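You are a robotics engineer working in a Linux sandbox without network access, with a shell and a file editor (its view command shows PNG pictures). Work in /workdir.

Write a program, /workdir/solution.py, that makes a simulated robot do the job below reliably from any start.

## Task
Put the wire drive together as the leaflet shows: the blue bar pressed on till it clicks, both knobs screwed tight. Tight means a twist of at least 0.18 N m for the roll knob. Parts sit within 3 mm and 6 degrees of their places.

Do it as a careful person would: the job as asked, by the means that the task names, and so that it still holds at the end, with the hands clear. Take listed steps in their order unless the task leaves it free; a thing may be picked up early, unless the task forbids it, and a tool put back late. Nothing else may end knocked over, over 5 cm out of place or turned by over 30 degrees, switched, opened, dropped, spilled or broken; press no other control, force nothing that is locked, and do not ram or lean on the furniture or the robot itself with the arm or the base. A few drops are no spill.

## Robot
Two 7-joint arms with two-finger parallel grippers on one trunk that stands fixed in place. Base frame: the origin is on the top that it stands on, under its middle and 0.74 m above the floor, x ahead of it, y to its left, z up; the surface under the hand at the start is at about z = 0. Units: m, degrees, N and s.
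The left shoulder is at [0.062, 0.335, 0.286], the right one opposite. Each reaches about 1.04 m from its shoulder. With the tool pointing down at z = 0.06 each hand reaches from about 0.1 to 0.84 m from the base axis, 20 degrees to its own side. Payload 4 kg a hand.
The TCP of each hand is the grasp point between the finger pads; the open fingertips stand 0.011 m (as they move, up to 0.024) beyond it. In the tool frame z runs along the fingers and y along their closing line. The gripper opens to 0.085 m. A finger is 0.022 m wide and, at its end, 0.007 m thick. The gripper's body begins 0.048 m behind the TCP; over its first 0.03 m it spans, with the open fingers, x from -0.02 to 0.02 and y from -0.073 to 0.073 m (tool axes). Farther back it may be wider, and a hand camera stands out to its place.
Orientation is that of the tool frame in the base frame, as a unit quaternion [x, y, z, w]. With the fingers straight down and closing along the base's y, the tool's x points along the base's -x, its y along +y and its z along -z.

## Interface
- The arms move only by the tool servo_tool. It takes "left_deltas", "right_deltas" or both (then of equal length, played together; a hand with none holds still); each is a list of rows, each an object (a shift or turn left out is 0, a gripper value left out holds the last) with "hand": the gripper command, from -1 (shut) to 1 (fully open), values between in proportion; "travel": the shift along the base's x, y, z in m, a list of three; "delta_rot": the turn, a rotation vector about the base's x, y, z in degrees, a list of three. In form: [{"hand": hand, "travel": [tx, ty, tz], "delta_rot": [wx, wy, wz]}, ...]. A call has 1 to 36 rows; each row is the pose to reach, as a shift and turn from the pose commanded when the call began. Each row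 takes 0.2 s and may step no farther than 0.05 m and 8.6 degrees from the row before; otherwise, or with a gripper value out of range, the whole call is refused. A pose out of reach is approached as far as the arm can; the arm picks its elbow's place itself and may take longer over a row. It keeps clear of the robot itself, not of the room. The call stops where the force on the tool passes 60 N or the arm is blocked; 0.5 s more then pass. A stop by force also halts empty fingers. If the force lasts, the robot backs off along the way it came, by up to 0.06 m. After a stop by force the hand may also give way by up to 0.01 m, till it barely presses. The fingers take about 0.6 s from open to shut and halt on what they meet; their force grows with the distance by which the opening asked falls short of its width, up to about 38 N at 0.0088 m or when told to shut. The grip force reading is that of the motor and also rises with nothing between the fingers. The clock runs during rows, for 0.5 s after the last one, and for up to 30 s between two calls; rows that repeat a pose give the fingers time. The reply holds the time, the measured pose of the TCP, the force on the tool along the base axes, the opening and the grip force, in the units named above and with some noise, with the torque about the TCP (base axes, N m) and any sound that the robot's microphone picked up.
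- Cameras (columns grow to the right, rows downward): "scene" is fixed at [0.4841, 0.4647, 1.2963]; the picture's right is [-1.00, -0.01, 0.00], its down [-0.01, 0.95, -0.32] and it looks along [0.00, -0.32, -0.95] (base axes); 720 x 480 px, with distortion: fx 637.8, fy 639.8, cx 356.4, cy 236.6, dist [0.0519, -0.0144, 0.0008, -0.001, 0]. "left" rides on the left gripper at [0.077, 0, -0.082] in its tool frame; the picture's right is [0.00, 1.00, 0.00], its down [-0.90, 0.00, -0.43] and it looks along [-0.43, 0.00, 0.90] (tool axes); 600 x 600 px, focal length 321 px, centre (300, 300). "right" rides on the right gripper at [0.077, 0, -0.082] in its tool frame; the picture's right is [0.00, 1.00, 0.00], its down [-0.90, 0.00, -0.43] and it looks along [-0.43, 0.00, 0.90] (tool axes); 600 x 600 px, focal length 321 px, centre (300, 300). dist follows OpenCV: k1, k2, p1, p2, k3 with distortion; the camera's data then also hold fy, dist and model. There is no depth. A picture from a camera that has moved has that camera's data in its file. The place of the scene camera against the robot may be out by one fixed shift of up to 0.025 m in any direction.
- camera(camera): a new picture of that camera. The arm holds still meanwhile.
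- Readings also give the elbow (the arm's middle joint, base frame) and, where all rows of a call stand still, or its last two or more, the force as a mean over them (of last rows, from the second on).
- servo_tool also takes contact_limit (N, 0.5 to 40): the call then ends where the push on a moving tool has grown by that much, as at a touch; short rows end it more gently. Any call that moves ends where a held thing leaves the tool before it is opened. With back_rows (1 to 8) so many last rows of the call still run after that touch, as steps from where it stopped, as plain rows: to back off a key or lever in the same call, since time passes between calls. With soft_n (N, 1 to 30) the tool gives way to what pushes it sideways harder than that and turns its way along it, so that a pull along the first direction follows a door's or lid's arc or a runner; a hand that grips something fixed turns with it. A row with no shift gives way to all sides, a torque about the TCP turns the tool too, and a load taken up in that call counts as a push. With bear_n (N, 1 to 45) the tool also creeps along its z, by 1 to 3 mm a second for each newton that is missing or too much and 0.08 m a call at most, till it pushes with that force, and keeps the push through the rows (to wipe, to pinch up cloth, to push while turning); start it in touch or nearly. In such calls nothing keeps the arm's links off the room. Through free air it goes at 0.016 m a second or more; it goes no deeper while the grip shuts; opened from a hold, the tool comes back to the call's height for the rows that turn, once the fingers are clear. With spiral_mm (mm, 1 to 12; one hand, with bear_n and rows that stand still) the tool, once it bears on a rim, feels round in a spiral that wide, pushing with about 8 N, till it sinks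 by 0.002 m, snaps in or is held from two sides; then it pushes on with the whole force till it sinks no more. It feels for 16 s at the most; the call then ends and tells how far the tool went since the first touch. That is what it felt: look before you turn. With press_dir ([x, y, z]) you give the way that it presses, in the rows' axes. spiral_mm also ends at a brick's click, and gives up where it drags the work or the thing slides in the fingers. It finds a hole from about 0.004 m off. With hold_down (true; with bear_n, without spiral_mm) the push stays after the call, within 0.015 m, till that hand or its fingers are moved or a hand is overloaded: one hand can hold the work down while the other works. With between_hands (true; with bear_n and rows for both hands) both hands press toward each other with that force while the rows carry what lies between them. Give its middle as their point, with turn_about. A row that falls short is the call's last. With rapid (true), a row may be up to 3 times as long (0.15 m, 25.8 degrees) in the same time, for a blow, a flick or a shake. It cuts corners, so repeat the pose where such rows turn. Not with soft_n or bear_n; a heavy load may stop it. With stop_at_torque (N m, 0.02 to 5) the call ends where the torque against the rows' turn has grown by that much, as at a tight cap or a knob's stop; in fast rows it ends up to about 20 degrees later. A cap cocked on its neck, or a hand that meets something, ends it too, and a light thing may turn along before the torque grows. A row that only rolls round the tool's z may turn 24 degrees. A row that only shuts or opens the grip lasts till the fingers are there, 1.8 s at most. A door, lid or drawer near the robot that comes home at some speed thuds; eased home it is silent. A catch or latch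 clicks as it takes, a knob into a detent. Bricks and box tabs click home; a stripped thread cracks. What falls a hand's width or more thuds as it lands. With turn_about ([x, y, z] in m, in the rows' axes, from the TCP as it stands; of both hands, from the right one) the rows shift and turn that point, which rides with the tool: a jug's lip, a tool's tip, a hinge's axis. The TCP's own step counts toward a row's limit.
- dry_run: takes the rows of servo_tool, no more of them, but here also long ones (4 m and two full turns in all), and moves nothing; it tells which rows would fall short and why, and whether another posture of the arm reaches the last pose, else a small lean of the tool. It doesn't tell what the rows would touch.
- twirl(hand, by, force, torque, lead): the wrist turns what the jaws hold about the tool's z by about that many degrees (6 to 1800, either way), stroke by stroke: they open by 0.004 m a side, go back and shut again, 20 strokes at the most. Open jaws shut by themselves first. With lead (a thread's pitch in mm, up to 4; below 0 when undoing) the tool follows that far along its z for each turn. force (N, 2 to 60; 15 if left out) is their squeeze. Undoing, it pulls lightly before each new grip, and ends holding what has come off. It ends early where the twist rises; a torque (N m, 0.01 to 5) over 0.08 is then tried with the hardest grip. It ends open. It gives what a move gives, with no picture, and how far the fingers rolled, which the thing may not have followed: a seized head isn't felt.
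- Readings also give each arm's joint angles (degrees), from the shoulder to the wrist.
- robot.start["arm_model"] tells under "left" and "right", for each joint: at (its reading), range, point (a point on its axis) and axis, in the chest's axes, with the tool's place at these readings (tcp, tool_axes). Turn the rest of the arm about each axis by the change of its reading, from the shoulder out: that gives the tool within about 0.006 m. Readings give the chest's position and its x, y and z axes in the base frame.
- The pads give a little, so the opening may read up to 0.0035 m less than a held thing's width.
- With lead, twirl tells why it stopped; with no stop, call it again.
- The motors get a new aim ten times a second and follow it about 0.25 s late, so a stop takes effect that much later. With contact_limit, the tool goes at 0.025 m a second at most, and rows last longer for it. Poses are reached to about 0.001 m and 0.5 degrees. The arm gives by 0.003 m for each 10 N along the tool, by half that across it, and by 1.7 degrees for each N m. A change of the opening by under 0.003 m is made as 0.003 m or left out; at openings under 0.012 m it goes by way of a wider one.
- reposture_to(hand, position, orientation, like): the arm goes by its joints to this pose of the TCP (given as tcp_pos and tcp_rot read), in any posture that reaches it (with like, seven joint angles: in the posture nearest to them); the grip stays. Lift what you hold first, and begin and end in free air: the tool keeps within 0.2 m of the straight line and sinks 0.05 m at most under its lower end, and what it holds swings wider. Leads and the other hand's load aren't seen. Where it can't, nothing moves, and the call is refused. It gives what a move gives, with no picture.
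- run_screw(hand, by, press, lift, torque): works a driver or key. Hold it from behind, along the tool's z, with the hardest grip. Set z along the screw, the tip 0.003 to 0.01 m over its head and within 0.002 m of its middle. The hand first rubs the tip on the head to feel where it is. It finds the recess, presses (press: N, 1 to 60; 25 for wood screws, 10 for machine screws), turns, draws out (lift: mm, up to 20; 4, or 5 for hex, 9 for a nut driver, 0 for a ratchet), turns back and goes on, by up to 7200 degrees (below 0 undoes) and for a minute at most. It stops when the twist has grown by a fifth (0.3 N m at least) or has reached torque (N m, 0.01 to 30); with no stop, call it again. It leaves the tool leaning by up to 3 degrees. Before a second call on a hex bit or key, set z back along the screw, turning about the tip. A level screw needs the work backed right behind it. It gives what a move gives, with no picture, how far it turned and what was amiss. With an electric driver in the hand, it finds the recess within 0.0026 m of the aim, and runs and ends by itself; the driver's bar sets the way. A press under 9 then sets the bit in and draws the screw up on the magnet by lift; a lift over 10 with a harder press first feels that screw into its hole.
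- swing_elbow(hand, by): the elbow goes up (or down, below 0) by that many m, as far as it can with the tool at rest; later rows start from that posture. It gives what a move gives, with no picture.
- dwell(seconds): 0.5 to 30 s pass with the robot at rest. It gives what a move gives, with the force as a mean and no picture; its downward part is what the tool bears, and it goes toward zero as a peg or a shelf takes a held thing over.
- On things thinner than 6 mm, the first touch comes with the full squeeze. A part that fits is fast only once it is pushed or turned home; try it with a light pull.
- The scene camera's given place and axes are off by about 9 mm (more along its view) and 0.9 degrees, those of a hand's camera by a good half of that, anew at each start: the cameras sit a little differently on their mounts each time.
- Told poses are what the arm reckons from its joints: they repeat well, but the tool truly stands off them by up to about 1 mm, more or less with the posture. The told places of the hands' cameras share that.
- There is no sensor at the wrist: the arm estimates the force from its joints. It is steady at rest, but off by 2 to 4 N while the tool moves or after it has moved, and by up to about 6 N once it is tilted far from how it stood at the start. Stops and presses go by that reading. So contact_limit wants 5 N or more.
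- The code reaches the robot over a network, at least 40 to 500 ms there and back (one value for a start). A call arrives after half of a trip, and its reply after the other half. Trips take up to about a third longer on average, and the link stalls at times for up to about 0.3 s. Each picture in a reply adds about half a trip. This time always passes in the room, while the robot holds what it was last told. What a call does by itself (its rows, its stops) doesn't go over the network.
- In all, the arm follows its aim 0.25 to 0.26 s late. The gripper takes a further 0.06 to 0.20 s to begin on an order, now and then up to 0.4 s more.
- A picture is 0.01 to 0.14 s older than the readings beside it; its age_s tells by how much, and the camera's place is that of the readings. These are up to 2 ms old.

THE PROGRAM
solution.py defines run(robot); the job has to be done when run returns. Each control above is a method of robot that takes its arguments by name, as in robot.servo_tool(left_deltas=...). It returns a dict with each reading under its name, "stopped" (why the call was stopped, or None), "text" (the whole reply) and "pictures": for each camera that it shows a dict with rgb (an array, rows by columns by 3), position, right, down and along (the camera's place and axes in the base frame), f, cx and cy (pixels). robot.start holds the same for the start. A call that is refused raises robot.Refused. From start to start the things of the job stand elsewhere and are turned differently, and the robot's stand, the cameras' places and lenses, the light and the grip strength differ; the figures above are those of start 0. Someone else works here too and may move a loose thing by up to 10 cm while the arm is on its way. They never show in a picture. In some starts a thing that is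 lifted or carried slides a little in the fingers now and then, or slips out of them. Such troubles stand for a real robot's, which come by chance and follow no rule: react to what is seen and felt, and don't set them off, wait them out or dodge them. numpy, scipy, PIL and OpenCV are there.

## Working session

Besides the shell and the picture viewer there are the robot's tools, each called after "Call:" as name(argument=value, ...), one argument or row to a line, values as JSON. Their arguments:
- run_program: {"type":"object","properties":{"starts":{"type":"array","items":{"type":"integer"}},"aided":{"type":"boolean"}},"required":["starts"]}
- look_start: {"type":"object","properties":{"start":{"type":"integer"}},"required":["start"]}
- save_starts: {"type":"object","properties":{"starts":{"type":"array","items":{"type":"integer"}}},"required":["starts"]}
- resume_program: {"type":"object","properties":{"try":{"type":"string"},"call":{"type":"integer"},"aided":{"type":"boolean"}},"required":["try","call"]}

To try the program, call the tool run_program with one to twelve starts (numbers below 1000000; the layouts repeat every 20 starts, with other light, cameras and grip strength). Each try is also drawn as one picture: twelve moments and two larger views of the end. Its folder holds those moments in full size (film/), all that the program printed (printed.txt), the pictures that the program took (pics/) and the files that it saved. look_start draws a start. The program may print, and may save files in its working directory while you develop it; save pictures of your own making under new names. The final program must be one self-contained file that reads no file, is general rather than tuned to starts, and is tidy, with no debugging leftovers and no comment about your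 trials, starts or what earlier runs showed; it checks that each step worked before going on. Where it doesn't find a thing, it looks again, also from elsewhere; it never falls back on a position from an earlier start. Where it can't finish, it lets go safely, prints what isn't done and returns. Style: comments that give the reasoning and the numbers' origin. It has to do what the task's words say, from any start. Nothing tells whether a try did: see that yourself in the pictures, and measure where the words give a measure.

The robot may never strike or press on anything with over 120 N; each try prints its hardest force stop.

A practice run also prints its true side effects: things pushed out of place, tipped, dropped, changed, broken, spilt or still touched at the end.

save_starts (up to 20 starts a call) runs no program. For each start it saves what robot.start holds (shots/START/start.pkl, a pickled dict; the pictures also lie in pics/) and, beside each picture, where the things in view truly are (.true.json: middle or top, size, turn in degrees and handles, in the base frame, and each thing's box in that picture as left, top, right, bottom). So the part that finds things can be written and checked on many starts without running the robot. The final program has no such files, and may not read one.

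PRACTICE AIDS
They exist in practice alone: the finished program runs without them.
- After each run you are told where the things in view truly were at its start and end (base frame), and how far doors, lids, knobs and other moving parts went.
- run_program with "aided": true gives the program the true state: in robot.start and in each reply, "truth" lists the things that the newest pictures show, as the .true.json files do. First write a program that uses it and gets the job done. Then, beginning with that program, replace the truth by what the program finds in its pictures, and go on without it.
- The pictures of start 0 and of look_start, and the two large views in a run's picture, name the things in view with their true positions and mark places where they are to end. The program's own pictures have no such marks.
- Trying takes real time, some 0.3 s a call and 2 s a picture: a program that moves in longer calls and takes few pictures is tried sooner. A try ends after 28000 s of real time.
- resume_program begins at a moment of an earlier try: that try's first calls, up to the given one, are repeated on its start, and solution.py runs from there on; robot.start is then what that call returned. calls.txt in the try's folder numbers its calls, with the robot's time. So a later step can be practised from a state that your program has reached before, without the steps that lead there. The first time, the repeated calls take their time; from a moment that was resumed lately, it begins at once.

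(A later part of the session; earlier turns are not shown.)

```bash
cd /workdir && cat src/c_arm.py src/d_plan.py
```

```text
# ---------------------------------------------------------------------------- the arms

UPPER_ARM, FOREARM, WRIST_TO_TCP = 421.0, 314.0, 309.5  # from the robot's arm model
MOST_ROLL = 150  # the last joint turns 175 either way; the elbow's own swing takes up the rest


def pose_of(stance):
    """The tool's pose for a stance: its position, its lean about x and y, and its yaw."""
    return shift(*stance[:3]) @ turn(*stance[3:5]) @ turn(z=stance[5]) @ DOWN


def stance_of(pose, near_yaw=0.0):
    lean = unit(np.cross(-UP, pose[:3, 2])) * angle_between(-UP, pose[:3, 2])
    yaw = yaw_of(turn(*-lean) @ pose @ DOWN)
    return np.r_[pose[:3, 3], lean[:2], yaw + 360 * round((near_yaw - yaw) / 360)]


def going_on(stances, poses):
    """The stances, followed by those of poses that differ by less than half a turn."""
    for pose in poses:
        stances = [*stances, stance_of(pose, stances[-1][5])]
    return stances


def between(stances, step, swing=7.0):
    """Poses along straight legs through the stances, no more than a step and a swing apart."""
    poses = []
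    for start, end in zip(stances, stances[1:]):
        way = end - start
        count = int(np.ceil(max(norm(way[:3]) / step, norm(way[3:]) / swing)))
        poses += [pose_of(start + way * (done + 1) / count) for done in range(count)]
    return poses


class Arm:
    def __init__(self, robot, side):
        self.robot, self.side = robot, side
        self.outward = 1 if side == 'left' else -1
        self.shoulder = np.array([60.0, 335.0 * self.outward, 286.0])
        self.mount = np.eye(4)  # from the camera's told place to its true one
        self.sounds = []
        self.read(robot.start)

    def read(self, reply):
        self.reply = reply
        self.pose = shift(*np.array(reply[f'{self.side}_tcp_pos']) * 1000)
        self.pose[:3, :3] = Rotation.from_quat(reply[f'{self.side}_tcp_rot']).as_matrix()
        self.opening = reply[f'{self.side}_grip_width'] * 1000
        self.twist = reply[f'{self.side}_torque'][2]
        self.sounds += [line for line in reply.get('text', '').split('\n') if line.startswith('heard')]

    def ask(self, control, **arguments):
        try:
            return getattr(self.robot, control)(**arguments)
        except self.robot.Refused as refusal:
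            raise Setback(f'the robot refused: {refusal}') from refusal

    def look(self):
        return View(self.ask('camera', camera=self.side)['pictures'][self.side], self)

    def to_wrist(self, pose):
        return pose[:3, 3] - WRIST_TO_TCP * pose[:3, 2] - self.shoulder

    def heading(self, pose):
        way = self.to_wrist(pose)
        return np.degrees(np.arctan2(way[1], way[0]))

    def roll_at(self, pose):
        """The wrist's roll with the elbow up, 0 with the camera away from the shoulder.

        It is infinite where the arm would be nearly stretched or folded, or its wrist nearly
        straight or at the end of its bend.
        """
        way = self.to_wrist(pose)
        reach, way = norm(way), unit(way)
        if not 290 < reach < 722:
            return np.inf
        along = (UPPER_ARM ** 2 - FOREARM ** 2 + reach ** 2) / (2 * reach)
        forearm = (reach - along) * way - np.sqrt(UPPER_ARM ** 2 - along ** 2) * unit(UP - way[2] * way)
        if not 14 < angle_between(forearm, pose[:3, 2]) < 112:
            return np.inf
        return np.degrees(np.arctan2(forearm @ pose[:3, 1], forearm @ pose[:3, 0]))

    def reaches(self, *poses):
        return all(abs(self.roll_at(pose)) < MOST_ROLL for pose in poses)

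    def stance(self, pose=None):
        """The stance of a pose, or the present one, its yaw counting whole turns as the wrist does."""
        if pose is None:
            pose, roll = self.pose, -self.outward * self.reply[f'{self.side}_joint angles'][6]
        else:
            roll = self.roll_at(pose)
        return stance_of(pose, self.heading(pose) + 180 + np.clip(roll, -180, 180))

    def rows(self, poses):
        rows, before = [], np.zeros(3)
        for pose in poses:
            # Past half a turn the rotation vector has to grow on, not flip over.
            short = turn_of(pose @ inv(self.pose))
            before = min(short, short - 360 * unit(short), key=lambda way: norm(way - before))
            rows.append({'travel': ((pose - self.pose)[:3, 3] / 1000).tolist(), 'delta_rot': before.tolist()})
        return {f'{self.side}_deltas': rows}

    def can_follow(self, stances):
        """Ask the robot, which also knows its elbow's place and its own body."""
        poses = between(stances, 400, 80)
        return not poses or 'every row is in reach' in self.ask('dry_run', **self.rows(poses))['text']

    def follow(self, stances, step, **options):
        """Move through the stances; tells whether the last one was reached.

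        The arm ignores an error under 1 mm after a long step but not after a short one, so the
        last step is 3 mm long, and it is repeated for the arm to settle.
        """
        way = stances[-1] - stances[-2]
        if step > 3 and norm(way[:3]) > 6:
            stances = [*stances[:-1], stances[-1] - way * 3 / norm(way[:3]), stances[-1]]
        poses = between(stances, step)
        for first in range(0, len(poses), 34):
            some = poses[first:first + 34]
            self.read(self.ask('servo_tool', **self.rows(some + some[-1:] * 2), **options))
            if self.reply['stopped'] or apart(self.pose, some[-1]) > 5:
                return False
        return True

    def move(self, *poses, step=30.0, **options):
        return self.follow(going_on([self.stance()], poses), step, **options)

    def grip(self, opening):
        if abs(opening - self.opening) > 1.5:
            row = {'hand': float(np.clip(2 * opening / FULLY_OPEN - 1, -1, 1))}
            self.read(self.ask('servo_tool', **{f'{self.side}_deltas': [row, row]}))

    def bear(self, force, **options):
        """Push straight down with a force, standing still for 1.6 s or as long as a spiral takes."""
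        rows = self.rows([self.pose] * 8)
        self.read(self.ask('servo_tool', **rows, bear_n=force, press_dir=[0, 0, -1], **options))

    def twirl(self, **options):
        self.read(self.ask('twirl', hand=self.side, **options))


# ---------------------------------------------------------------------------- the table

class Bench:
    """What stands on the table, as far as it has been seen."""

    def __init__(self, housing, leaflet, length):
        self.fitted, self.loose = [], []
        self.place(housing, leaflet, length)

    def place(self, housing, leaflet, length):
        self.housing, self.leaflet = housing, leaflet
        self.board = leaflet_solids(leaflet, length)
        self.fixed_points = np.vstack([solid.skin(10) for solid in self.board + STAND]
                                      + [solid.skin(4) for solid in placed(HOUSING.solids, housing)])

    def fixtures(self):
        return (self.board + STAND + placed(HOUSING.solids, self.housing, 3)
                + [solid for part in self.fitted for solid in part.solids(2)])

    def solids(self):
        return placed(HOUSING.solids, self.housing) + [solid for part in self.fitted + self.loose
                                                       for solid in part.solids()]

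    def obstacles(self, *left_out):
        """Points on everything that the hand must not touch."""
        return np.vstack([self.fixed_points] + [apply(part.pose, part.kind.skin)
                                                for part in self.fitted + self.loose if part not in left_out])

    def update(self, view):
        """Take in the loose parts that a picture shows, and return them."""
        tints = Tints(view, self.fixtures())
        seen = spot_parts(view, tints, self.fixtures())
        for old in list(self.loose):
            twin = next((new for new in seen if new.overlaps(old)), None)
            if twin is None:
                body = view.silhouette(old.solids(-1)) > 0
                if body.sum() > 20 and tints.table[body].mean() > 0.7:
                    self.loose.remove(old)
            elif twin.trust > 0.7 * old.trust:
                self.loose.remove(old)
            else:
                seen.remove(twin)
        self.loose += seen
        return seen

    def free_spots(self):
        """Places with room for a part and the fingers.

        They lie between things that stand on the table, so they are surely on it too.
        """
        standing = [(0, 0), (60, 335), (60, -335), self.housing[:2, 3], self.leaflet[:2, 3]]
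        outline = cv2.convexHull(np.float32(standing))
        obstacles = self.obstacles()
        obstacles = obstacles[obstacles[:, 2] < 100, :2]
        return [(x, y) for x in range(0, 900, 25) for y in range(-500, 500, 25)
                if cv2.pointPolygonTest(outline, (x, y), True) > 20
                and norm(obstacles - (x, y), axis=1).min() > 60]


# ---------------------------------------------------------------------------- planning

STAND_OFF = 70.0   # the last look at a part is taken from so far back
PICK_GAP = 10.0    # the fingers come down so much wider than the part
NARROW_GAP = 5.0   # or so much where there is little room, as on the housing
LOOSE_HEIGHT = 31.0  # the tallest part; one may stand anywhere, unseen

# The tool's pose on a part, the part's width there, and the tool's pose that then seats the
# part: None if the grasp is only good for moving it to a free spot.
Grasp = namedtuple('Grasp', 'tool width home gap', defaults=[PICK_GAP])
# A part in the fingers, with its pose in the tool's frame and the support for that pose.
Load = namedtuple('Load', 'kind pose width support')


@functools.lru_cache(maxsize=64)
def hand_solids(width, gap):
    """The hand as it opens by a gap round a width. The palm, known less well, counts as 4 mm larger."""
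    solids = finger_solids(width + gap, fingertip(width)) + placed(PALM, np.eye(4), 4)
    return solids, np.vstack([solid.corners() for solid in solids])


def clearance(tool, width, gap, obstacles, load=None, floor=0.0):
    """The least distance from the hand and its load to the obstacles and the floor."""
    solids, corners = hand_solids(width, gap)
    if load:
        solids = solids + placed(load.kind.solids, load.pose)
        corners = np.vstack([corners, apply(load.pose, load.kind.corners)])
    local = apply(inv(tool), obstacles)
    local = local[((local > corners.min(0) - 20) & (local < corners.max(0) + 20)).all(1)]
    return min([20, apply(tool, corners)[:, 2].min() - floor]
               + [solid.distance(local).min() for solid in solids if len(local)])


def lean_of(tool):
    return angle_between(tool[:3, 2], -UP)


def closing_along(line):
    """The yaw that lays y along a level line."""
    return turn(z=np.degrees(np.arctan2(-line[0], line[1])))


def purchase(pinch, in_tool):
    """How far inside the rims of both pads a part is touched."""
    tip, depths = fingertip(pinch.width), []
    for face in pinch.faces:
        x, _, z = apply(in_tool, face).T
        depths.append(np.minimum(PAD_HALF_WIDTH - np.abs(x), tip - z).max())
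    return min(depths)


def landing(load):
    """The tool's pose that puts its load down at the origin, as nearly upright as it can, or None.

    The pads must be level, the hand clear of the table, and the tool may lean by 60 degrees.
    """
    tools = load.kind.lyings @ inv(load.pose)
    corners = hand_solids(load.width, PICK_GAP)[1]
    tools = [tool for tool in tools[(tools[:, 2, 2] < -0.49) & (np.abs(tools[:, 2, 1]) < 0.1)]
             if apply(tool, corners)[:, 2].min() > 1]
    return min(tools, key=lambda tool: load.kind.quarter_turns(tool @ load.pose), default=None)


class Planner:
    """Chooses grasps, viewpoints and routes for one arm."""

    def __init__(self, arm, bench):
        self.arm, self.bench = arm, bench
        self.failed = []  # tool poses that did not work out; others are tried first

    def failures(self, tool):
        return sum(apart(tool, old) < 15 and norm(turn_of(inv(old) @ tool)) < 25 for old in self.failed)

    def effort(self, tool):
        """Lower for an upright tool with its wrist in mid-range, and near its present yaw."""
        swing = abs(self.arm.stance(tool)[5] - self.arm.stance()[5])
        roll = abs(self.arm.roll_at(tool))
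        return 3 * lean_of(tool) + max(roll - 90, 0) + 0.3 * swing + 150 * self.failures(tool)

    def holds(self, kind, seat):
        """Grasps, given in a part's frame, in which the hand can seat it; each with a cost."""
        obstacles, found = self.bench.obstacles(*(part for part in self.bench.loose if part.is_perched)), []
        for (line, width, _), offset in itertools.product(kind.pinches, kind.offsets):
            hold = closing_along(line) @ shift(offset, 0, kind.tips + fingertip(width)) @ DOWN
            tool = seat @ hold
            if line[2] == 0 and self.arm.reaches(tool, shift(z=80) @ tool):
                room = clearance(tool, width, NARROW_GAP, obstacles)
                if room > 1.2:
                    cost = 60 * max(2.8 - room, 0) + 2 * abs(offset)
                    found.append((cost + max(abs(self.arm.roll_at(tool)) - 90, 0), Grasp(hold, width, tool)))
        return found

    def best(self, options, part):
        """The cheapest of (cost, grasp) options that has room; tight ones come last."""
        obstacles = self.bench.obstacles(part)
        options = [(cost + self.effort(grasp.tool), grasp) for cost, grasp in options
                   if self.arm.reaches(grasp.tool, grasp.tool @ shift(z=-STAND_OFF))]
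        options.sort(key=lambda option: option[0])
        rooms, given = {}, set()
        for gap, least in ((PICK_GAP, 4), (PICK_GAP, 1), (NARROW_GAP, 0.5)):
            for _, grasp in options:
                key = grasp.tool.round(2).tobytes()
                if (key, gap) not in rooms:
                    # The fingertips come near the table on purpose, so it counts as lower.
                    rooms[key, gap] = min(clearance(grasp.tool @ shift(z=-back), grasp.width, gap, obstacles, floor=-2)
                                          for back in (0, STAND_OFF / 3, STAND_OFF))
                if rooms[key, gap] > least and key not in given:
                    given.add(key)
                    yield grasp._replace(gap=gap)

    def direct_grasps(self, part, holds):
        turns = [turn(z=yaw) for yaw in range(0, 360, part.kind.period or 10)]
        return self.best([(cost, hold._replace(tool=part.pose @ same @ hold.tool))
                          for cost, hold in holds for same in turns], part)

    def free_grasps(self, part, righting):
        """Grasps with a leaning tool, for giving a part a quarter turn or just moving it."""
        kind, options = part.kind, []
        turns_left = 2 if part.is_perched else kind.quarter_turns(part.pose) - righting
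        pitches = set(np.outer((35, 40, 45, 50, 55) if righting else (0, 15, 30, 45, 55), (-1, 1)).flat)
        offsets = (0, -22, 22, -35, 35) if kind is BAR else (0, -5, 5, -8, 8, -11, 11)
        lifts = (0, 4, 8, 12) if part.is_perched else (0,)
        waist = kind.waist if righting or kind is KNOB else 0
        for pinch in kind.pinches:
            closing = part.pose[:3, :3] @ pinch.line
            if abs(closing[2]) > (0.6 if part.is_perched else 0.09):
                continue
            frame = closing_along(closing) @ turn(x=np.degrees(np.arcsin(closing[2])) * part.is_perched)
            middle = apply(part.pose, waist * (UP - pinch.line[2] * pinch.line))
            for pitch, offset, lift in itertools.product(pitches, offsets, lifts):
                axes = frame @ turn(y=pitch) @ DOWN
                # The pads' square ends are centred on this point; their corners stay off the table.
                point = middle + apply(frame, np.array([offset, 0, lift]))
                point[2] = max(point[2], 3 + PAD_HALF_WIDTH * (abs(axes[2, 0]) + abs(axes[2, 2])))
                tool = shift(*point) @ axes @ shift(z=PAD_HALF_WIDTH - fingertip(pinch.width))
                load = Load(kind, inv(tool) @ part.pose, pinch.width, 0)
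                depth = purchase(pinch, load.pose)
                after = landing(load) if depth > 3 and self.arm.reaches(tool) else None
                if after is not None and kind.quarter_turns(after @ load.pose) <= turns_left:
                    cost = 4 * lean_of(after) + 3 * abs(offset) + 15 * max(8 - depth, 0)
                    options.append((cost, Grasp(tool, pinch.width, None)))
        return self.best(options, part)

    def onward_grasps(self, part, holds):
        """Grasps that take a part to its seat or, if it is not upright, a quarter turn nearer to that."""
        if part.is_perched:
            return iter(())
        return self.direct_grasps(part, holds) if part.is_upright() else self.free_grasps(part, True)

    def resting_places(self, load, holds):
        """Poses of the tool that set the load down on a free spot, as nearly upright as it can.

        With `holds`, the part must then lie so that the next grasp can take it onward.
        """
        obstacles, down = self.bench.obstacles(), landing(load)
        spots = sorted(self.bench.free_spots(),
                       key=lambda spot: abs(norm(spot - self.arm.shoulder[:2]) - 520)
                       + 0.3 * norm(spot - self.arm.pose[:2, 3]))
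        for spot in spots[:40] if down is not None else ():
            tools = [shift(*spot) @ turn(z=yaw) @ down for yaw in range(0, 360, 20)]
            tools = [tool for tool in tools if self.arm.reaches(tool, tool @ shift(z=-STAND_OFF))]
            for tool in sorted(tools, key=self.effort):
                if clearance(tool, load.width, PICK_GAP, obstacles, load, floor=-8) > 7 and (
                        not holds or next(self.onward_grasps(Part(load.kind, tool @ load.pose), holds), None)):
                    yield tool
                    break

    def grasp(self, part, holds):
        """The best way to take a part onward, or else to a better place on the table."""
        for grasp in itertools.chain(itertools.islice(self.onward_grasps(part, holds), 6),
                                     itertools.islice(self.free_grasps(part, False), 6)):
            load = Load(part.kind, inv(grasp.tool) @ part.pose, grasp.width, 0)
            if grasp.home is not None or next(self.resting_places(load, holds), None) is not None:
                return grasp
        return None

    def sight(self, tool, part):
        """How good a view the camera has of a part, up to 1; of the guide, it should include the bush."""
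        eye = apply(tool, CAMERA)
        is_side_on = part.kind is GUIDE and abs(unit(apply(inv(part.pose), eye))[0]) < 0.3
        hidden = hidden_by(self.bench.fixtures(), apply(part.pose, 0.8 * part.kind.skin), eye)
        is_flat = unit(eye - part.pose[:3, 3])[2] < 0.5
        return 1 - hidden.mean() - 0.25 * is_side_on - 0.5 * is_flat - 0.3 * self.failures(tool)

    def vantages(self, point, distance, leans=(0, 20, 40)):
        """Poses from which the hand, open or shut, points at a point and its camera sees it, best first."""
        outward = unit(np.cross(point - self.arm.shoulder, UP))
        tools = [shift(*point) @ turn(*lean * outward) @ turn(z=yaw) @ DOWN @ shift(z=-distance)
                 for lean in leans for yaw in range(0, 360, 30)]
        obstacles = self.bench.obstacles()
        return [tool for tool in sorted(filter(self.arm.reaches, tools), key=self.effort)
                if min(clearance(tool, 0, gap, obstacles, floor=LOOSE_HEIGHT) for gap in (25, FULLY_OPEN)) > 10
                and not hidden_by(self.bench.board + STAND, point[None], apply(tool, CAMERA))[0]]

    def routes(self, goal, load):
        """Clear ways to the goal, the lowest first: up, across, and down.

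        Where the camera would swing into the leaflet, the way bends out in front of it, or the
        turning is done before or after.
        """
        start, end = self.arm.stance(), self.arm.stance(goal)
        obstacles, rooms = self.bench.obstacles(), {}

        def room_at(pose, floor):
            key = (pose.round(1).tobytes(), floor)
            if key not in rooms:
                is_reached = self.arm.roll_at(pose) < np.inf
                rooms[key] = clearance(pose, self.arm.opening, 0, obstacles, load, floor) if is_reached else -99
            return rooms[key]

        def is_clear(stances, room, floor, step=25):
            return all(room_at(pose, floor) >= room for pose in between(stances, step, 12))

        def top(stance, height):
            """The end of a clear way up: straight, back along the tool, or flatter still."""
            pose, climb = pose_of(stance), max(height - stance[2], 0)
            for slant in (0, 1, 2):
                way = climb * (UP + slant * (pose[:3, 2] / pose[2, 2] - UP))
                if is_clear([stance, stance + np.r_[way, 0, 0, 0]], min(room_at(pose, -9) - 1, 2), -9, 10):
                    return stance + np.r_[way, 0, 0, 0]
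            return None

        if norm(end[:2] - start[:2]) < 15 and is_clear([start, end], 5, 0, 10):
            yield [start, end]
        lowest = min(start[2], end[2])
        for height in np.arange(lowest, max(lowest, 300) + 1, 15):
            first, last = top(start, height), top(end, height)
            if first is None:  # a part that is hooked on something can still only leave upward
                first = np.r_[start[:2], height, start[3:]]
            if last is None or room_at(pose_of(last), LOOSE_HEIGHT) < 10:
                continue
            for bend, shares in itertools.product((0, 80, 160), ((0.5, 0.5), (0, 1), (1, 1), (0, 0))):
                middle = (first + last)[:5] / 2 - bend * np.r_[self.bench.leaflet[:3, 1], 0, 0]
                across = [first, *(np.r_[middle, start[5] + share * (end - start)[5]] for share in shares), last]
                if is_clear(across, 10, LOOSE_HEIGHT):
                    yield [start, *across, end]
```

```bash
cd /workdir && cat src/e_job.py; cat dev/tail.py
```

```text
# ---------------------------------------------------------------------------- the job

PITCH = 1.25   # of the studs' M8 thread
KNOB_WIDTH = KNOB.pinches[0].width
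TIGHT = 0.18   # N m, as the task asks


class Job:
    def __init__(self, robot):
        self.arms = [Arm(robot, side) for side in ('left', 'right')]
        self.arm, self.bench, self.planner, self.load = self.arms[0], None, None, None
        self.steps = [(kind, seat) for kind in KINDS for seat in kind.seats]

    def do(self):
        self.set_up()
        while self.steps:
            kind, seat = self.steps[0]
            self.install(kind, self.bench.housing @ seat)
            self.steps.pop(0)

    # -- getting to know the table

    def set_up(self):
        """Find the leaflet and the housing, choose the working hand, and calibrate its camera."""
        views, leaflet, length = self.survey()
        self.arm, spare = sorted(self.arms, key=lambda arm: apply(inv(leaflet), arm.shoulder)[1])
        # The spare hand swings out round its shoulder, which leaves its wrist's roll as it is.
        swing = turn(z=20 * spare.outward - spare.heading(spare.pose))
        spare.move(shift(*spare.shoulder) @ swing @ shift(*-spare.shoulder) @ spare.pose, step=45)
        for guess in find_housing(views, leaflet_solids(leaflet, length)):
            self.bench = Bench(guess, leaflet, length)
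            self.planner = Planner(self.arm, self.bench)
            # Errors of the camera's seat show between views from different sides and heights.
            close_ups, sightings = [], []
            for view in self.circle(apply(guess, 60 * UP), (220, 90, 90, 90, 90, 220)):
                sighting, borne_out = housing_in(view, guess)
                if borne_out > 0.55:
                    close_ups.append(view)
                    sightings.append(sighting)
            if len(close_ups) < 3:
                continue
            mount, housing, supports = calibrate(close_ups, sightings)
            if np.median(supports) > 0.7:
                self.arm.mount = mount
                views = [view for view in views if view.arm is self.arm] + close_ups
                self.bench.place(housing, trace_leaflet(views, leaflet), LEAFLET_LENGTH)
                for view in views:
                    self.bench.update(view)
                return
        raise Unfinished('the housing was not found')

    def survey(self):
        """Pictures from both hands, and the leaflet's pose and length."""
        views = []
        for arm in self.arms:
            # At this height the fingers pass 100 mm over the leaflet.
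            arm.move(shift(*arm.pose[:2, 3], 390) @ DOWN, step=45)
            arm.grip(FULLY_OPEN)
        for stops in ([(580, 170), (440, 170), (300, 170)], [(360, 240), (500, 130), (230, 130)]):
            for arm in self.arms:
                for x, y in stops:
                    arm.move(shift(x, y * arm.outward, 390) @ DOWN, step=45)
                    views.append(arm.look())
            leaflet = find_leaflet(views)
            if leaflet:
                return views, *leaflet
        raise Unfinished('the leaflet was not found, so the arm cannot keep clear of it')

    def circle(self, point, distances):
        """Pictures of a point from these heights over it, from sides as different as can be."""
        views = []
        for distance in distances:
            tools = self.planner.vantages(point, distance, (0,))
            tools.sort(key=lambda tool: -round(min(
                [90] + [angle_between(tool[:3, 0], view.tool[:3, 0]) for view in views
                        if apart(tool, view.tool) < 20]) / 30))
            if any(self.travel(tool) for tool in tools[:3]):
                views.append(self.arm.look())
        return views

    # -- moving about

    def travel(self, goal, *onward):
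        """Go to a pose by a clear route from which the arm can go onward; tells whether there was one."""
        for route in itertools.islice(self.planner.routes(goal, self.load), 6):
            if self.arm.can_follow(going_on(route, onward)):
                if not self.arm.follow(route, 30 if self.load else 45):
                    self.check_load()
                    raise Setback('the arm was stopped on its way')
                return True
        return False

    def go(self, goal):
        if not self.travel(goal):
            raise Setback('there is no clear way')

    def rise(self, distance):
        self.arm.move(shift(z=distance) @ self.arm.pose, step=15)

    def look_at(self, point, distance, part=None):
        """The loose parts in a new picture of a place; none if it cannot be looked at."""
        tools = self.planner.vantages(point, distance)
        if part:
            tools.sort(key=lambda tool: -round(5 * self.planner.sight(tool, part)))
        if any(self.travel(tool) for tool in tools[:3]):
            return self.bench.update(self.arm.look())
        return []

    # -- taking a part

    def known(self, kind):
        return [part for part in self.bench.loose if part.kind is kind]

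    def search_housing(self, kind):
        """Unless all loose parts of a kind have been seen well, look for one that fell on the housing."""
        def is_missing():
            return sum(part.trust > 0.6 for part in self.known(kind)) < sum(step is kind for step, _ in self.steps)

        views = self.circle(apply(self.bench.housing, 60 * UP), [110] * 4) if is_missing() else []
        for view in views:
            self.bench.update(view)
        if views and is_missing():
            part = perched_part(views, kind, self.bench.housing, self.bench.solids(), self.bench.fixtures())
            self.bench.loose += [part] if part else []

    def find(self, kind, seat, holds):
        """The part of that kind to take next; searches the table if none is known."""
        places = [np.array([x, y, 0.0]) for x in range(100, 1000, 200) for y in range(-400, 500, 200)]
        while not self.known(kind):
            if not places:
                raise Setback(f'no {kind.name} was found')
            places.sort(key=lambda place: norm(place - self.arm.pose[:3, 3]) + 2 * norm(place - seat[:3, 3]))
            self.look_at(places.pop(0), 200)
        known = sorted(self.known(kind), key=lambda part: (not part.is_perched, apart(part.pose, seat)))
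        return next((part for part in known[:-1] if part.is_perched or self.planner.grasp(part, holds)), known[-1])

    def confirm(self, part, seen):
        """The part as a close picture has just shown it; someone may have moved it."""
        if part in self.bench.loose:
            self.bench.loose.remove(part)
        same = [new for new in seen if new.kind is part.kind and apart(new.pose, part.pose) < 120]
        if not same:
            self.planner.failed.append(self.arm.pose)
            raise Setback(f'the {part.kind.name} is not where it was')
        return min(same, key=lambda new: apart(new.pose, part.pose))

    def approach(self, part, holds):
        """Bring the open hand over a part, and plan the grasp anew on what it sees on the way."""
        is_confirmed = part.is_perched  # such a part has just been seen from all sides
        for _ in range(6):
            grasp = self.planner.grasp(part, holds)
            stand_off = grasp and grasp.tool @ shift(z=-STAND_OFF)
            is_in_view = grasp and not part.is_perched and self.planner.sight(stand_off, part) > 0.8
            if not is_confirmed and not is_in_view:
                part, is_confirmed = self.confirm(part, self.look_at(part.pose[:3, 3], 90, part)), True
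                continue
            if grasp is None:
                break
            self.arm.grip(grasp.width + grasp.gap)
            left = inv(self.arm.pose) @ stand_off
            if is_confirmed and norm(left[:3, 3]) < 15 and norm(turn_of(left)) < 25:
                return part, grasp
            if not self.travel(stand_off, grasp.tool):
                self.planner.failed.append(grasp.tool)
            elif is_in_view:
                part, is_confirmed = self.confirm(part, self.bench.update(self.arm.look())), True
            else:
                return part, grasp
        raise Setback(f'no way to take the {part.kind.name} was found')

    def take(self, part, grasp):
        """Close the fingers on a part, measure how it sits in them, and lift it off the table."""
        kind = part.kind
        self.arm.move(grasp.tool @ shift(z=-55), grasp.tool, step=5, contact_limit=10)
        # The arm gives by 3 mm for 10 N, so falling short tells of a lighter touch, too.
        arrived = not self.arm.reply['stopped'] and apart(self.arm.pose, grasp.tool) < 2.2
        self.bench.loose.remove(part)
        if arrived:
            self.arm.grip(0)
        if not arrived or not self.grips(grasp.width):
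            self.arm.grip(grasp.width + grasp.gap)
            self.arm.move(grasp.tool @ shift(z=-STAND_OFF), step=15)
            self.planner.failed.append(grasp.tool)
            raise Setback(f'the fingers missed the {kind.name}')
        # The pads centre the part and may turn it, but one on the table still stands on it.
        view = self.arm.look()
        centred = view.tool @ shift(y=-(inv(view.tool) @ part.pose)[1, 3]) @ inv(view.tool) @ part.pose
        if part.is_perched:
            pose, borne_out = fit_pose([view], kind, centred, (2, 1, 1, 1, 4, 1), axes=view.tool)
        else:
            pose, borne_out = fit_pose([view], kind, squared_up(view, kind, centred), (2, 2, 0.2, 0, 0, 4))
        self.load = Load(kind, inv(view.tool) @ pose, self.arm.opening, borne_out)

    def grips(self, width):
        """The pads give, so the opening may read up to 3.5 mm less than the part is wide."""
        return -4 < self.arm.opening - width < 2

    def check_load(self):
        if self.load and (not self.grips(self.load.width) or 'left the' in str(self.arm.reply['stopped'])):
            name, self.load = self.load.kind.name, None
            raise Setback(f'the {name} slipped out')

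    def measure_load(self):
        """Check that the part is still in the fingers, and find how far it has slid there."""
        self.check_load()
        kind, view = self.load.kind, self.arm.look()
        others = [solid for part in self.bench.fitted for solid in part.solids()]
        expected = view.tool @ self.load.pose
        pose, borne_out = fit_pose([view], kind, expected, (1, 0.5, 0.3, 0.5, 1, 1), others, view.tool)
        if borne_out < 0.85 * self.load.support:
            # Between flat pads a part can only slide along them and turn about their closing line.
            pivot = view.tool @ shift(*self.load.pose[:3, 3])
            slid = best_pose([view], kind, [pivot @ shift(x, 0, z) @ turn(y=pitch) @ inv(pivot) @ expected
                                            for pitch in range(-16, 17, 4) for x in range(-6, 7)
                                            for z in range(-8, 9)], others)
            pose, borne_out = max((pose, borne_out + 0.05),
                                  fit_pose([view], kind, slid, (2, 0.5, 2, 0.5, 4, 1), others, view.tool),
                                  key=lambda fit: fit[1])
        if borne_out < 0.5 * self.load.support:
            raise Setback(f'the {kind.name} sits awry in the fingers')
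        self.load = self.load._replace(pose=inv(view.tool) @ pose)

    def let_go(self, gap):
        self.arm.grip(self.load.width + gap)
        self.load = None

    def set_down(self, holds=None):
        """Put the load on a free spot of the table."""
        places = itertools.chain(*(itertools.islice(self.planner.resting_places(self.load, wish), 6)
                                   for wish in (holds, None)))
        for tool in places:
            if self.travel(shift(z=45) @ tool, tool, tool @ shift(z=-STAND_OFF)):
                break
        else:
            raise Setback(f'there is no place for the {self.load.kind.name}')
        self.check_load()
        self.arm.move(shift(z=-1) @ tool, step=3, contact_limit=6)
        self.check_load()
        self.bench.loose.append(Part(self.load.kind, tool @ self.load.pose))
        self.let_go(PICK_GAP)
        self.arm.move(self.arm.pose @ shift(z=-STAND_OFF), step=15)
        self.bench.update(self.arm.look())

    # -- putting a part in its place

    def home(self, seat, near):
        """The tool's pose that has the load on its seat, by the least turn from a given pose."""
        period, twist = self.load.kind.period, yaw_of(inv(seat) @ near @ self.load.pose)
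        return seat @ turn(z=period * round(twist / period) if period else twist) @ inv(self.load.pose)

    def insert(self, seat, home):
        """Carry the load over its seat and lower it; if it catches, feel for the way in."""
        kind = self.load.kind
        # It hovers so high that it clears the pins even if it has slid down in the fingers.
        hover = shift(z=PIN_TOP + 12 - (seat[2, 3] - kind.height / 2))
        self.go(hover @ self.home(seat, home))
        for attempt in range(3):
            self.measure_load()
            home = self.home(seat, home)
            if lean_of(home) > 12 or clearance(home, self.load.width, NARROW_GAP, self.bench.obstacles()) < 0.3:
                raise Setback(f'the {kind.name} has slid too far in the fingers')
            self.arm.move(shift(z=-3) @ hover @ home, shift(z=kind.entry + 3) @ home, step=3, contact_limit=8)
            self.check_load()
            self.arm.move(shift(z=kind.drop) @ home, step=2, contact_limit=8)
            # Once it is half way in it is caught, and finds the rest better without the fingers.
            caught = home[2, 3] + max((kind.entry + kind.drop) / 2, kind.drop + 2)
            if attempt and self.arm.pose[2, 3] > caught:
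                self.arm.bear(8, spiral_mm=3)
            self.check_load()
            if self.arm.pose[2, 3] < caught:
                return
            self.arm.move(hover @ home, step=8)
        raise Setback(f'the {kind.name} does not go into its place')

    def bring(self, kind, seat):
        """Fetch a part, by way of better spots if need be, to its seat; tells whether it needs no more."""
        for _ in range(6):
            holds = self.planner.holds(kind, seat)
            part, grasp = self.approach(self.find(kind, seat, holds), holds)
            self.take(part, grasp)
            if grasp.home is None:
                self.set_down(holds)
                continue
            self.insert(seat, grasp.home)
            if kind is KNOB:
                self.load = None
                return self.run_down(seat)
            self.let_go(NARROW_GAP)
            self.rise(50)
            return kind is not BAR
        raise Setback(f'the {kind.name} could not be stood within reach')

    def upright_tool(self, point):
        """The tool pointing down at a point, in its present yaw."""
        return pose_of(np.r_[point, 0, 0, self.arm.stance()[5]])

    def height_over(self, kind, seat):
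        """How far over its seat a picture shows the part; None if it is not there or sits awry."""
        above = self.upright_tool(seat[:3, 3] + 65 * UP)
        if apart(above, self.arm.pose) > 35 or lean_of(self.arm.pose) > 12:
            tools = [above] + self.planner.vantages(seat[:3, 3], 65, (0,))[:3]
            if not any(self.travel(tool) for tool in filter(self.arm.reaches, tools)):
                raise Setback(f'the place of the {kind.name} cannot be looked at')
        view = self.arm.look()
        others = [solid for part in self.bench.fitted for solid in part.solids()]
        others += placed(HOUSING.solids, self.bench.housing, -0.5)
        pose = best_pose([view], kind, [shift(z=z) @ seat for z in np.arange(-1, kind.entry + 3, 0.5)], others)
        pose, borne_out = fit_pose([view], kind, pose, (0.3, 0.3, 2, 1, 1, 2), others)
        off = inv(seat) @ pose
        if borne_out < 0.5 or norm(off[:2, 3]) > 2 or angle_between(off[:3, 2], UP) > 5:
            return None
        return off[2, 3]

    def press(self, kind, seat, height):
        """Press a part's top with the fingertips, the bar ever harder; tells whether it clicked."""
        opening = 14 if kind in (DRIVE, PRESSURE) else 0  # astride the stud or pin
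        self.arm.grip(opening)
        tool = self.upright_tool(seat[:3, 3] + (kind.height / 2 + fingertip(opening)) * UP)
        self.go(shift(z=height + 12) @ tool)
        self.arm.move(tool, step=2, contact_limit=6)
        heard = len(self.arm.sounds)
        for force in (30, 38, 45) if kind is BAR else (10,):  # push fits take up to 30 N
            if len(self.arm.sounds) == heard:
                self.arm.bear(force)
        self.arm.move(shift(z=40) @ tool, step=15)
        return len(self.arm.sounds) > heard

    def screw(self, seat, height):
        """Take hold of a knob that stands on its stud, and run it down; tells whether it is tight."""
        self.arm.grip(KNOB_WIDTH + PICK_GAP)
        tool = self.upright_tool(seat[:3, 3] + (height + KNOB.tips + fingertip(KNOB_WIDTH)) * UP)
        self.go(shift(z=25) @ tool)
        if not self.arm.move(tool, step=4, contact_limit=8):
            raise Setback('the fingers met something beside the knob')
        return self.run_down(seat)

    def run_down(self, seat):
        """Twirl the knob till the twist rises, then tighten it; tells whether it is tight."""
        home = seat[2, 3] + KNOB.tips + fingertip(KNOB_WIDTH)
        tight = False
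        for _ in range(5):  # a call ends after a minute, some 2.5 of the 6 turns
            # The fingertips circle over the bar, so they follow no more than a turn past home.
            turns = (self.arm.pose[2, 3] - home) / PITCH + 1
            if turns < 0.3:
                break
            self.arm.twirl(by=float(min(360 * turns, 1800)), force=15, torque=0.25, lead=PITCH)
            if self.arm.reply['stopped']:
                tight = 'twist' in self.arm.reply['stopped'] and self.tighten(np.r_[seat[:2, 3], home + 0.5])
                break
        self.rise(50)
        return tight

    def tighten(self, point):
        """Turn the knob on with the hardest grip till the pads slip on it; tells whether it is tight.

        They slip at about 0.3 N m, which does the thread no harm. One reading of the torque is
        good to 0.1 N m only, so many are averaged, and set against those with open fingers.
        """
        def twists(count):
            readings = []
            for _ in range(count):
                self.arm.move(pose_of(np.r_[point, 0, 0, self.arm.stance()[5] - 6]), stop_at_torque=0.7)
                readings.append(self.arm.twist)
            return readings

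        start = np.r_[point, 0, 0, self.arm.heading(self.arm.pose) + 180 + 75]
        self.arm.follow([self.arm.stance(), np.r_[point + 3 * UP, start[3:]], start], 3)
        idle = twists(9)
        self.arm.grip(0)
        gripping = twists(15)[3:]
        self.arm.grip(KNOB_WIDTH + PICK_GAP)
        return np.mean(gripping) - np.mean(idle) > TIGHT

    def install(self, kind, seat):
        """Bring one part to its seat and fasten it, going on each time from what a picture shows."""
        height, fast, presses, trouble = None, kind not in (BAR, KNOB), 0, 'it does not stay in its place'
        for attempt in range(14):
            try:
                if height is None or presses == 2:  # what two presses do not seat is taken off again
                    if attempt:
                        self.search_housing(kind)
                    presses = 0
                    fast = self.bring(kind, seat)
                elif kind is KNOB:
                    fast = self.screw(seat, max(height, 0))
                else:
                    presses += 1
                    fast = self.press(kind, seat, height) or fast
                height = self.height_over(kind, seat)
            except Setback as setback:
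                height, trouble = self.recover(kind, seat), setback
            if fast and height is not None and height < 1.5:
                self.bench.fitted.append(Part(kind, seat))
                return
        raise Unfinished(f'the {kind.name} could not be fitted: {trouble}')

    def recover(self, kind, seat):
        """Get clear, put down what is held, and see where things are; returns the part's height over its seat."""
        where = self.arm.pose[:3, 3] * [1, 1, 0]
        with contextlib.suppress(Setback):
            if self.arm.pose[2, 3] < 130 and norm(where[:2] - self.bench.housing[:2, 3]) < 80:
                self.rise(50)
            if self.load:
                self.set_down()
            elif norm(where[:2] - seat[:2, 3]) < 40:
                return self.height_over(kind, seat)
            else:
                self.look_at(where, 150)
        return None

    def withdraw(self):
        """Put down whatever is still held, at worst right where it is, and lift the hand clear."""
        with contextlib.suppress(Setback):
            if self.load:
                self.set_down()
        with contextlib.suppress(Setback):
            if self.load:
                self.arm.move(shift(z=-self.arm.pose[2, 3]) @ self.arm.pose, step=4, contact_limit=6)
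                self.let_go(PICK_GAP)
            if self.planner:
                self.travel(self.upright_tool(np.r_[self.arm.pose[:2, 3], 250]))


def run(robot):
    job = Job(robot)
    try:
        job.do()
    except (Unfinished, Setback) as reason:
        print(f'Stopped: {reason}. Not done:', ', '.join(kind.name for kind, _ in job.steps))
    job.withdraw()


# ============================================================================ DEV ONLY
import pickle, functools, time, traceback, zlib
np.set_printoptions(precision=1, suppress=True, linewidth=220)
TRACE, TAPE, DEPTH = [], [], [0]
DEV = dict(DEVFLAGS)


def show(x):
    if isinstance(x, np.ndarray) and x.shape == (4, 4):
        if x[2, 2] < -0.3:
            return f'T{stance_of(x)}'
        return f'P{np.r_[x[:3, 3], turn_of(x)]}'
    if isinstance(x, Part): return f'<{x.kind.name} {show(x.pose)} d{x.trust:.1f}>'
    if isinstance(x, Kind): return x.name
    if isinstance(x, Grasp): return f'G({show(x.tool)} w{x.width:.0f}+{x.gap:.0f} {"stage" if x.home is None else "direct"})'
    if isinstance(x, Load): return f'L({x.pose[:3, 3].round(2).tolist()} {turn_of(x.pose @ DOWN)} w{x.width:.1f} s{x.support:.2f})'
    if isinstance(x, (list, tuple)):
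        return '[' + ', '.join(show(y) for y in x) + ']' if len(x) < 10 else f'[{len(x)}]'
    if isinstance(x, float): return f'{x:.2f}'
    if isinstance(x, (View, Arm, Bench, Job)): return ''
    return str(x)


def note(*a):
    TRACE.append(f'{len(TAPE):3d} ' + '  ' * DEPTH[0] + ' '.join(map(str, a)))


def traced(owner, name, after=None, quiet=False):
    f = getattr(owner, name) if owner else globals()[name]
    @functools.wraps(f)
    def g(*a, **k):
        if not quiet: note(name, *[show(x) for x in a if not (isinstance(x, list) and x and isinstance(x[0], tuple))], k or '')
        DEPTH[0] += 1; t0 = time.process_time()
        try:
            r = f(*a, **k)
        except Exception as e:
            if not getattr(e, 'noted', 0): note('!!', type(e).__name__, e); e.noted = 1
            raise
        finally:
            DEPTH[0] -= 1
        dt = time.process_time() - t0
        extra = after(a[0]) if after else ''
        if r is not None or extra: note(' ' + (name if quiet else '') + '->', show(r), extra, f'({dt:.0f}s cpu)' if dt > 3 else '')
        return r
    setattr(owner, name, g) if owner else globals().__setitem__(name, g)


def arm_state(a):
    r = a.reply
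    return f"t{r['time_s']:.0f} {show(a.pose)} q7 {r[a.side + '_joint angles'][6]:.0f} w{a.opening:.1f} F{r[a.side + '_wrist_force']} Tz{r[a.side + '_torque'][2]} " + ' '.join(
        l[:110] for l in r['text'].split('\n') if not l.startswith(('left', 'right', 'chest', 'time_s')))


for n in 'install search_housing find approach look_at set_down insert press screw recover'.split():
    if hasattr(Job, n): traced(Job, n)
for n in 'take measure_load'.split(): traced(Job, n, lambda j: show(j.load))
for n in 'height_over tighten'.split(): traced(Job, n, lambda j: '.', quiet=True)
for n in 'follow bear twirl'.split(): traced(Arm, n, arm_state, quiet=True)
traced(Arm, 'grip', lambda a: f'{a.opening:.1f}', quiet=True)
traced(Planner, 'grasp', lambda p: '.', quiet=True); traced(None, 'perched_part', lambda v: '.', quiet=True)
traced(Bench, 'update', quiet=True)
for n in 'find_leaflet trace_leaflet find_housing housing_in calibrate'.split(): traced(None, n, quiet=True)
_fit = fit_pose
def fit_pose(*a, **k):
    r = _fit(*a, **k)
    import sys
    if sys._getframe(1).f_code.co_name in ('take', 'measure_load', 'height_over'):
        d = inv(a[2]) @ r[0]
        note('fit', show(r[0]), 'moved', (r[0] - a[2])[:3, 3].round(2).tolist(), turn_of(d), f's{r[1]:.2f}')
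    return r


class Recorder:
    def __init__(s, robot): s.robot, s.start, s.Refused = robot, robot.start, robot.Refused
    def __getattr__(s, name):
        def call(**k):
            r = getattr(s.robot, name)(**k)
            TAPE.append((name, k, {**r, 'pictures': {c: {**p, 'rgb': None} for c, p in r.get('pictures', {}).items()}}))
            if name == 'dry_run' and 'every row' not in r['text']: note('dry', r['text'][:200])
            if name == 'camera': note('pic')
            return r
        return call


if DEV.get('noscrew'):
    Job.run_down = lambda s, seat: (s.arm.twirl(by=240, force=15, torque=0.25, lead=PITCH), s.rise(50), True)[2]
    _h = Job.height_over
    Job.height_over = lambda s, k, seat: (lambda h: 0.0 if k is KNOB and h is not None else h)(_h(s, k, seat))
if DEV.get('drop'):
    # test harness: lose the load somewhere on the way, once for each part of these kinds
    _follow, _dropped, _rng = Arm.follow, set(), np.random.default_rng(DEV.get('seed', 0) + int(time.time()))
    def follow(s, stances, step, **o):
        job = JOB[0]
        if job.load and step == 30 and len(job.steps) not in _dropped and job.load.kind.name[0] in DEV['drop'] and stances[-1][2] > 100:
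            _dropped.add(len(job.steps)); poses = between(stances, step)
            lo, hi = DEV.get('where', (0.15, 0.7)); far = np.array([norm(p[:2, 3] - stances[0][:2]) for p in poses]); k = int(np.argmax(far >= far[-1] * _rng.uniform(lo, hi))) + 1
            rows = s.rows(poses[:k][:32] + [poses[min(k, len(poses) - 1)]])
            rows[s.side + '_deltas'][-2]['hand'] = rows[s.side + '_deltas'][-1]['hand'] = 0.2
            s.read(s.robot.servo_tool(**rows)); s.grip(0); note('DROPPED', show(s.pose))
            return False
        return _follow(s, stances, step, **o)
    Arm.follow = follow
if DEV.get('litter'):
    # test harness: drop one chosen part over the housing until it stays there, picture it, and stop
    _follow2, _rng2, _n = Arm.follow, np.random.default_rng(int(time.time() * 1000)), [0]
    _step = int(_rng2.choice(DEV['litter']))
    def follow2(s, stances, step, **o):
        job = JOB[0]
        if job.load and step == 30 and len(job.steps) <= 8 - _step and stances[-1][2] > 100 and norm(stances[-1][:2] - job.bench.housing[:2, 3]) < 70 and len(job.steps) not in _n:
            _n.append(len(job.steps))
            poses = between(stances, step); far = np.array([norm(p[:2, 3] - stances[-1][:2]) for p in poses]); k = int(np.argmax(far <= _rng2.uniform(*DEV.get('far', (8, 60))))) + 1
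            if k > 30: _follow2(s, [s.stance()] + [stance_of(p, s.stance()[5]) for p in poses[:k - 20]], 29); poses = poses[k - 20:]; k = 20
            rows = s.rows(poses[:k] + [poses[min(k, len(poses) - 1)]])
            rows[s.side + '_deltas'][-2]['hand'] = rows[s.side + '_deltas'][-1]['hand'] = 2 * (job.load.width + 9) / 85 - 1
            s.read(s.robot.servo_tool(**rows)); s.grip(0); note('DROPPED', show(s.pose))
            if DEV.get('collect'):
                kind = job.load.kind; job.load = None; job.rise(50); s.grip(85); note('COLLECT', kind.name, len(job.steps))
                for v in job.circle(apply(job.bench.housing, 60 * UP), (110,) * 4): job.bench.update(v)
                if len(job.known(kind)) < sum(k is kind for k, _ in job.steps): raise Unfinished('collected')
                raise Setback('landed on the table')
            return False
        return _follow2(s, stances, step, **o)
    Arm.follow = follow2
JOB = []
_do = Job.do
Job.do = lambda s: (JOB.append(s), _do(s))[1]
_run = run
def run(robot):
    t0 = time.time()
    try:
        _run(Recorder(robot))
    except Exception:
        note(traceback.format_exc()); print(traceback.format_exc()[-600:])
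    finally:
        if 'REPLAY' not in globals():
            open('trace.txt', 'w').write('\n'.join(TRACE) + '\n')
            pickle.dump(({**robot.start, 'pictures': {}}, TAPE, TRACE, *([(JOB[0].arm.mount, JOB[0].bench.housing, JOB[0].bench.leaflet)] if JOB and JOB[0].bench else [])), open('log.pkl', 'wb'))
        print(f'{len(TAPE)} calls, {time.time() - t0:.0f} s;', list(dict.fromkeys(l.split('!! ')[1].replace('Setback ', '') for l in TRACE if '!! ' in l)))
```

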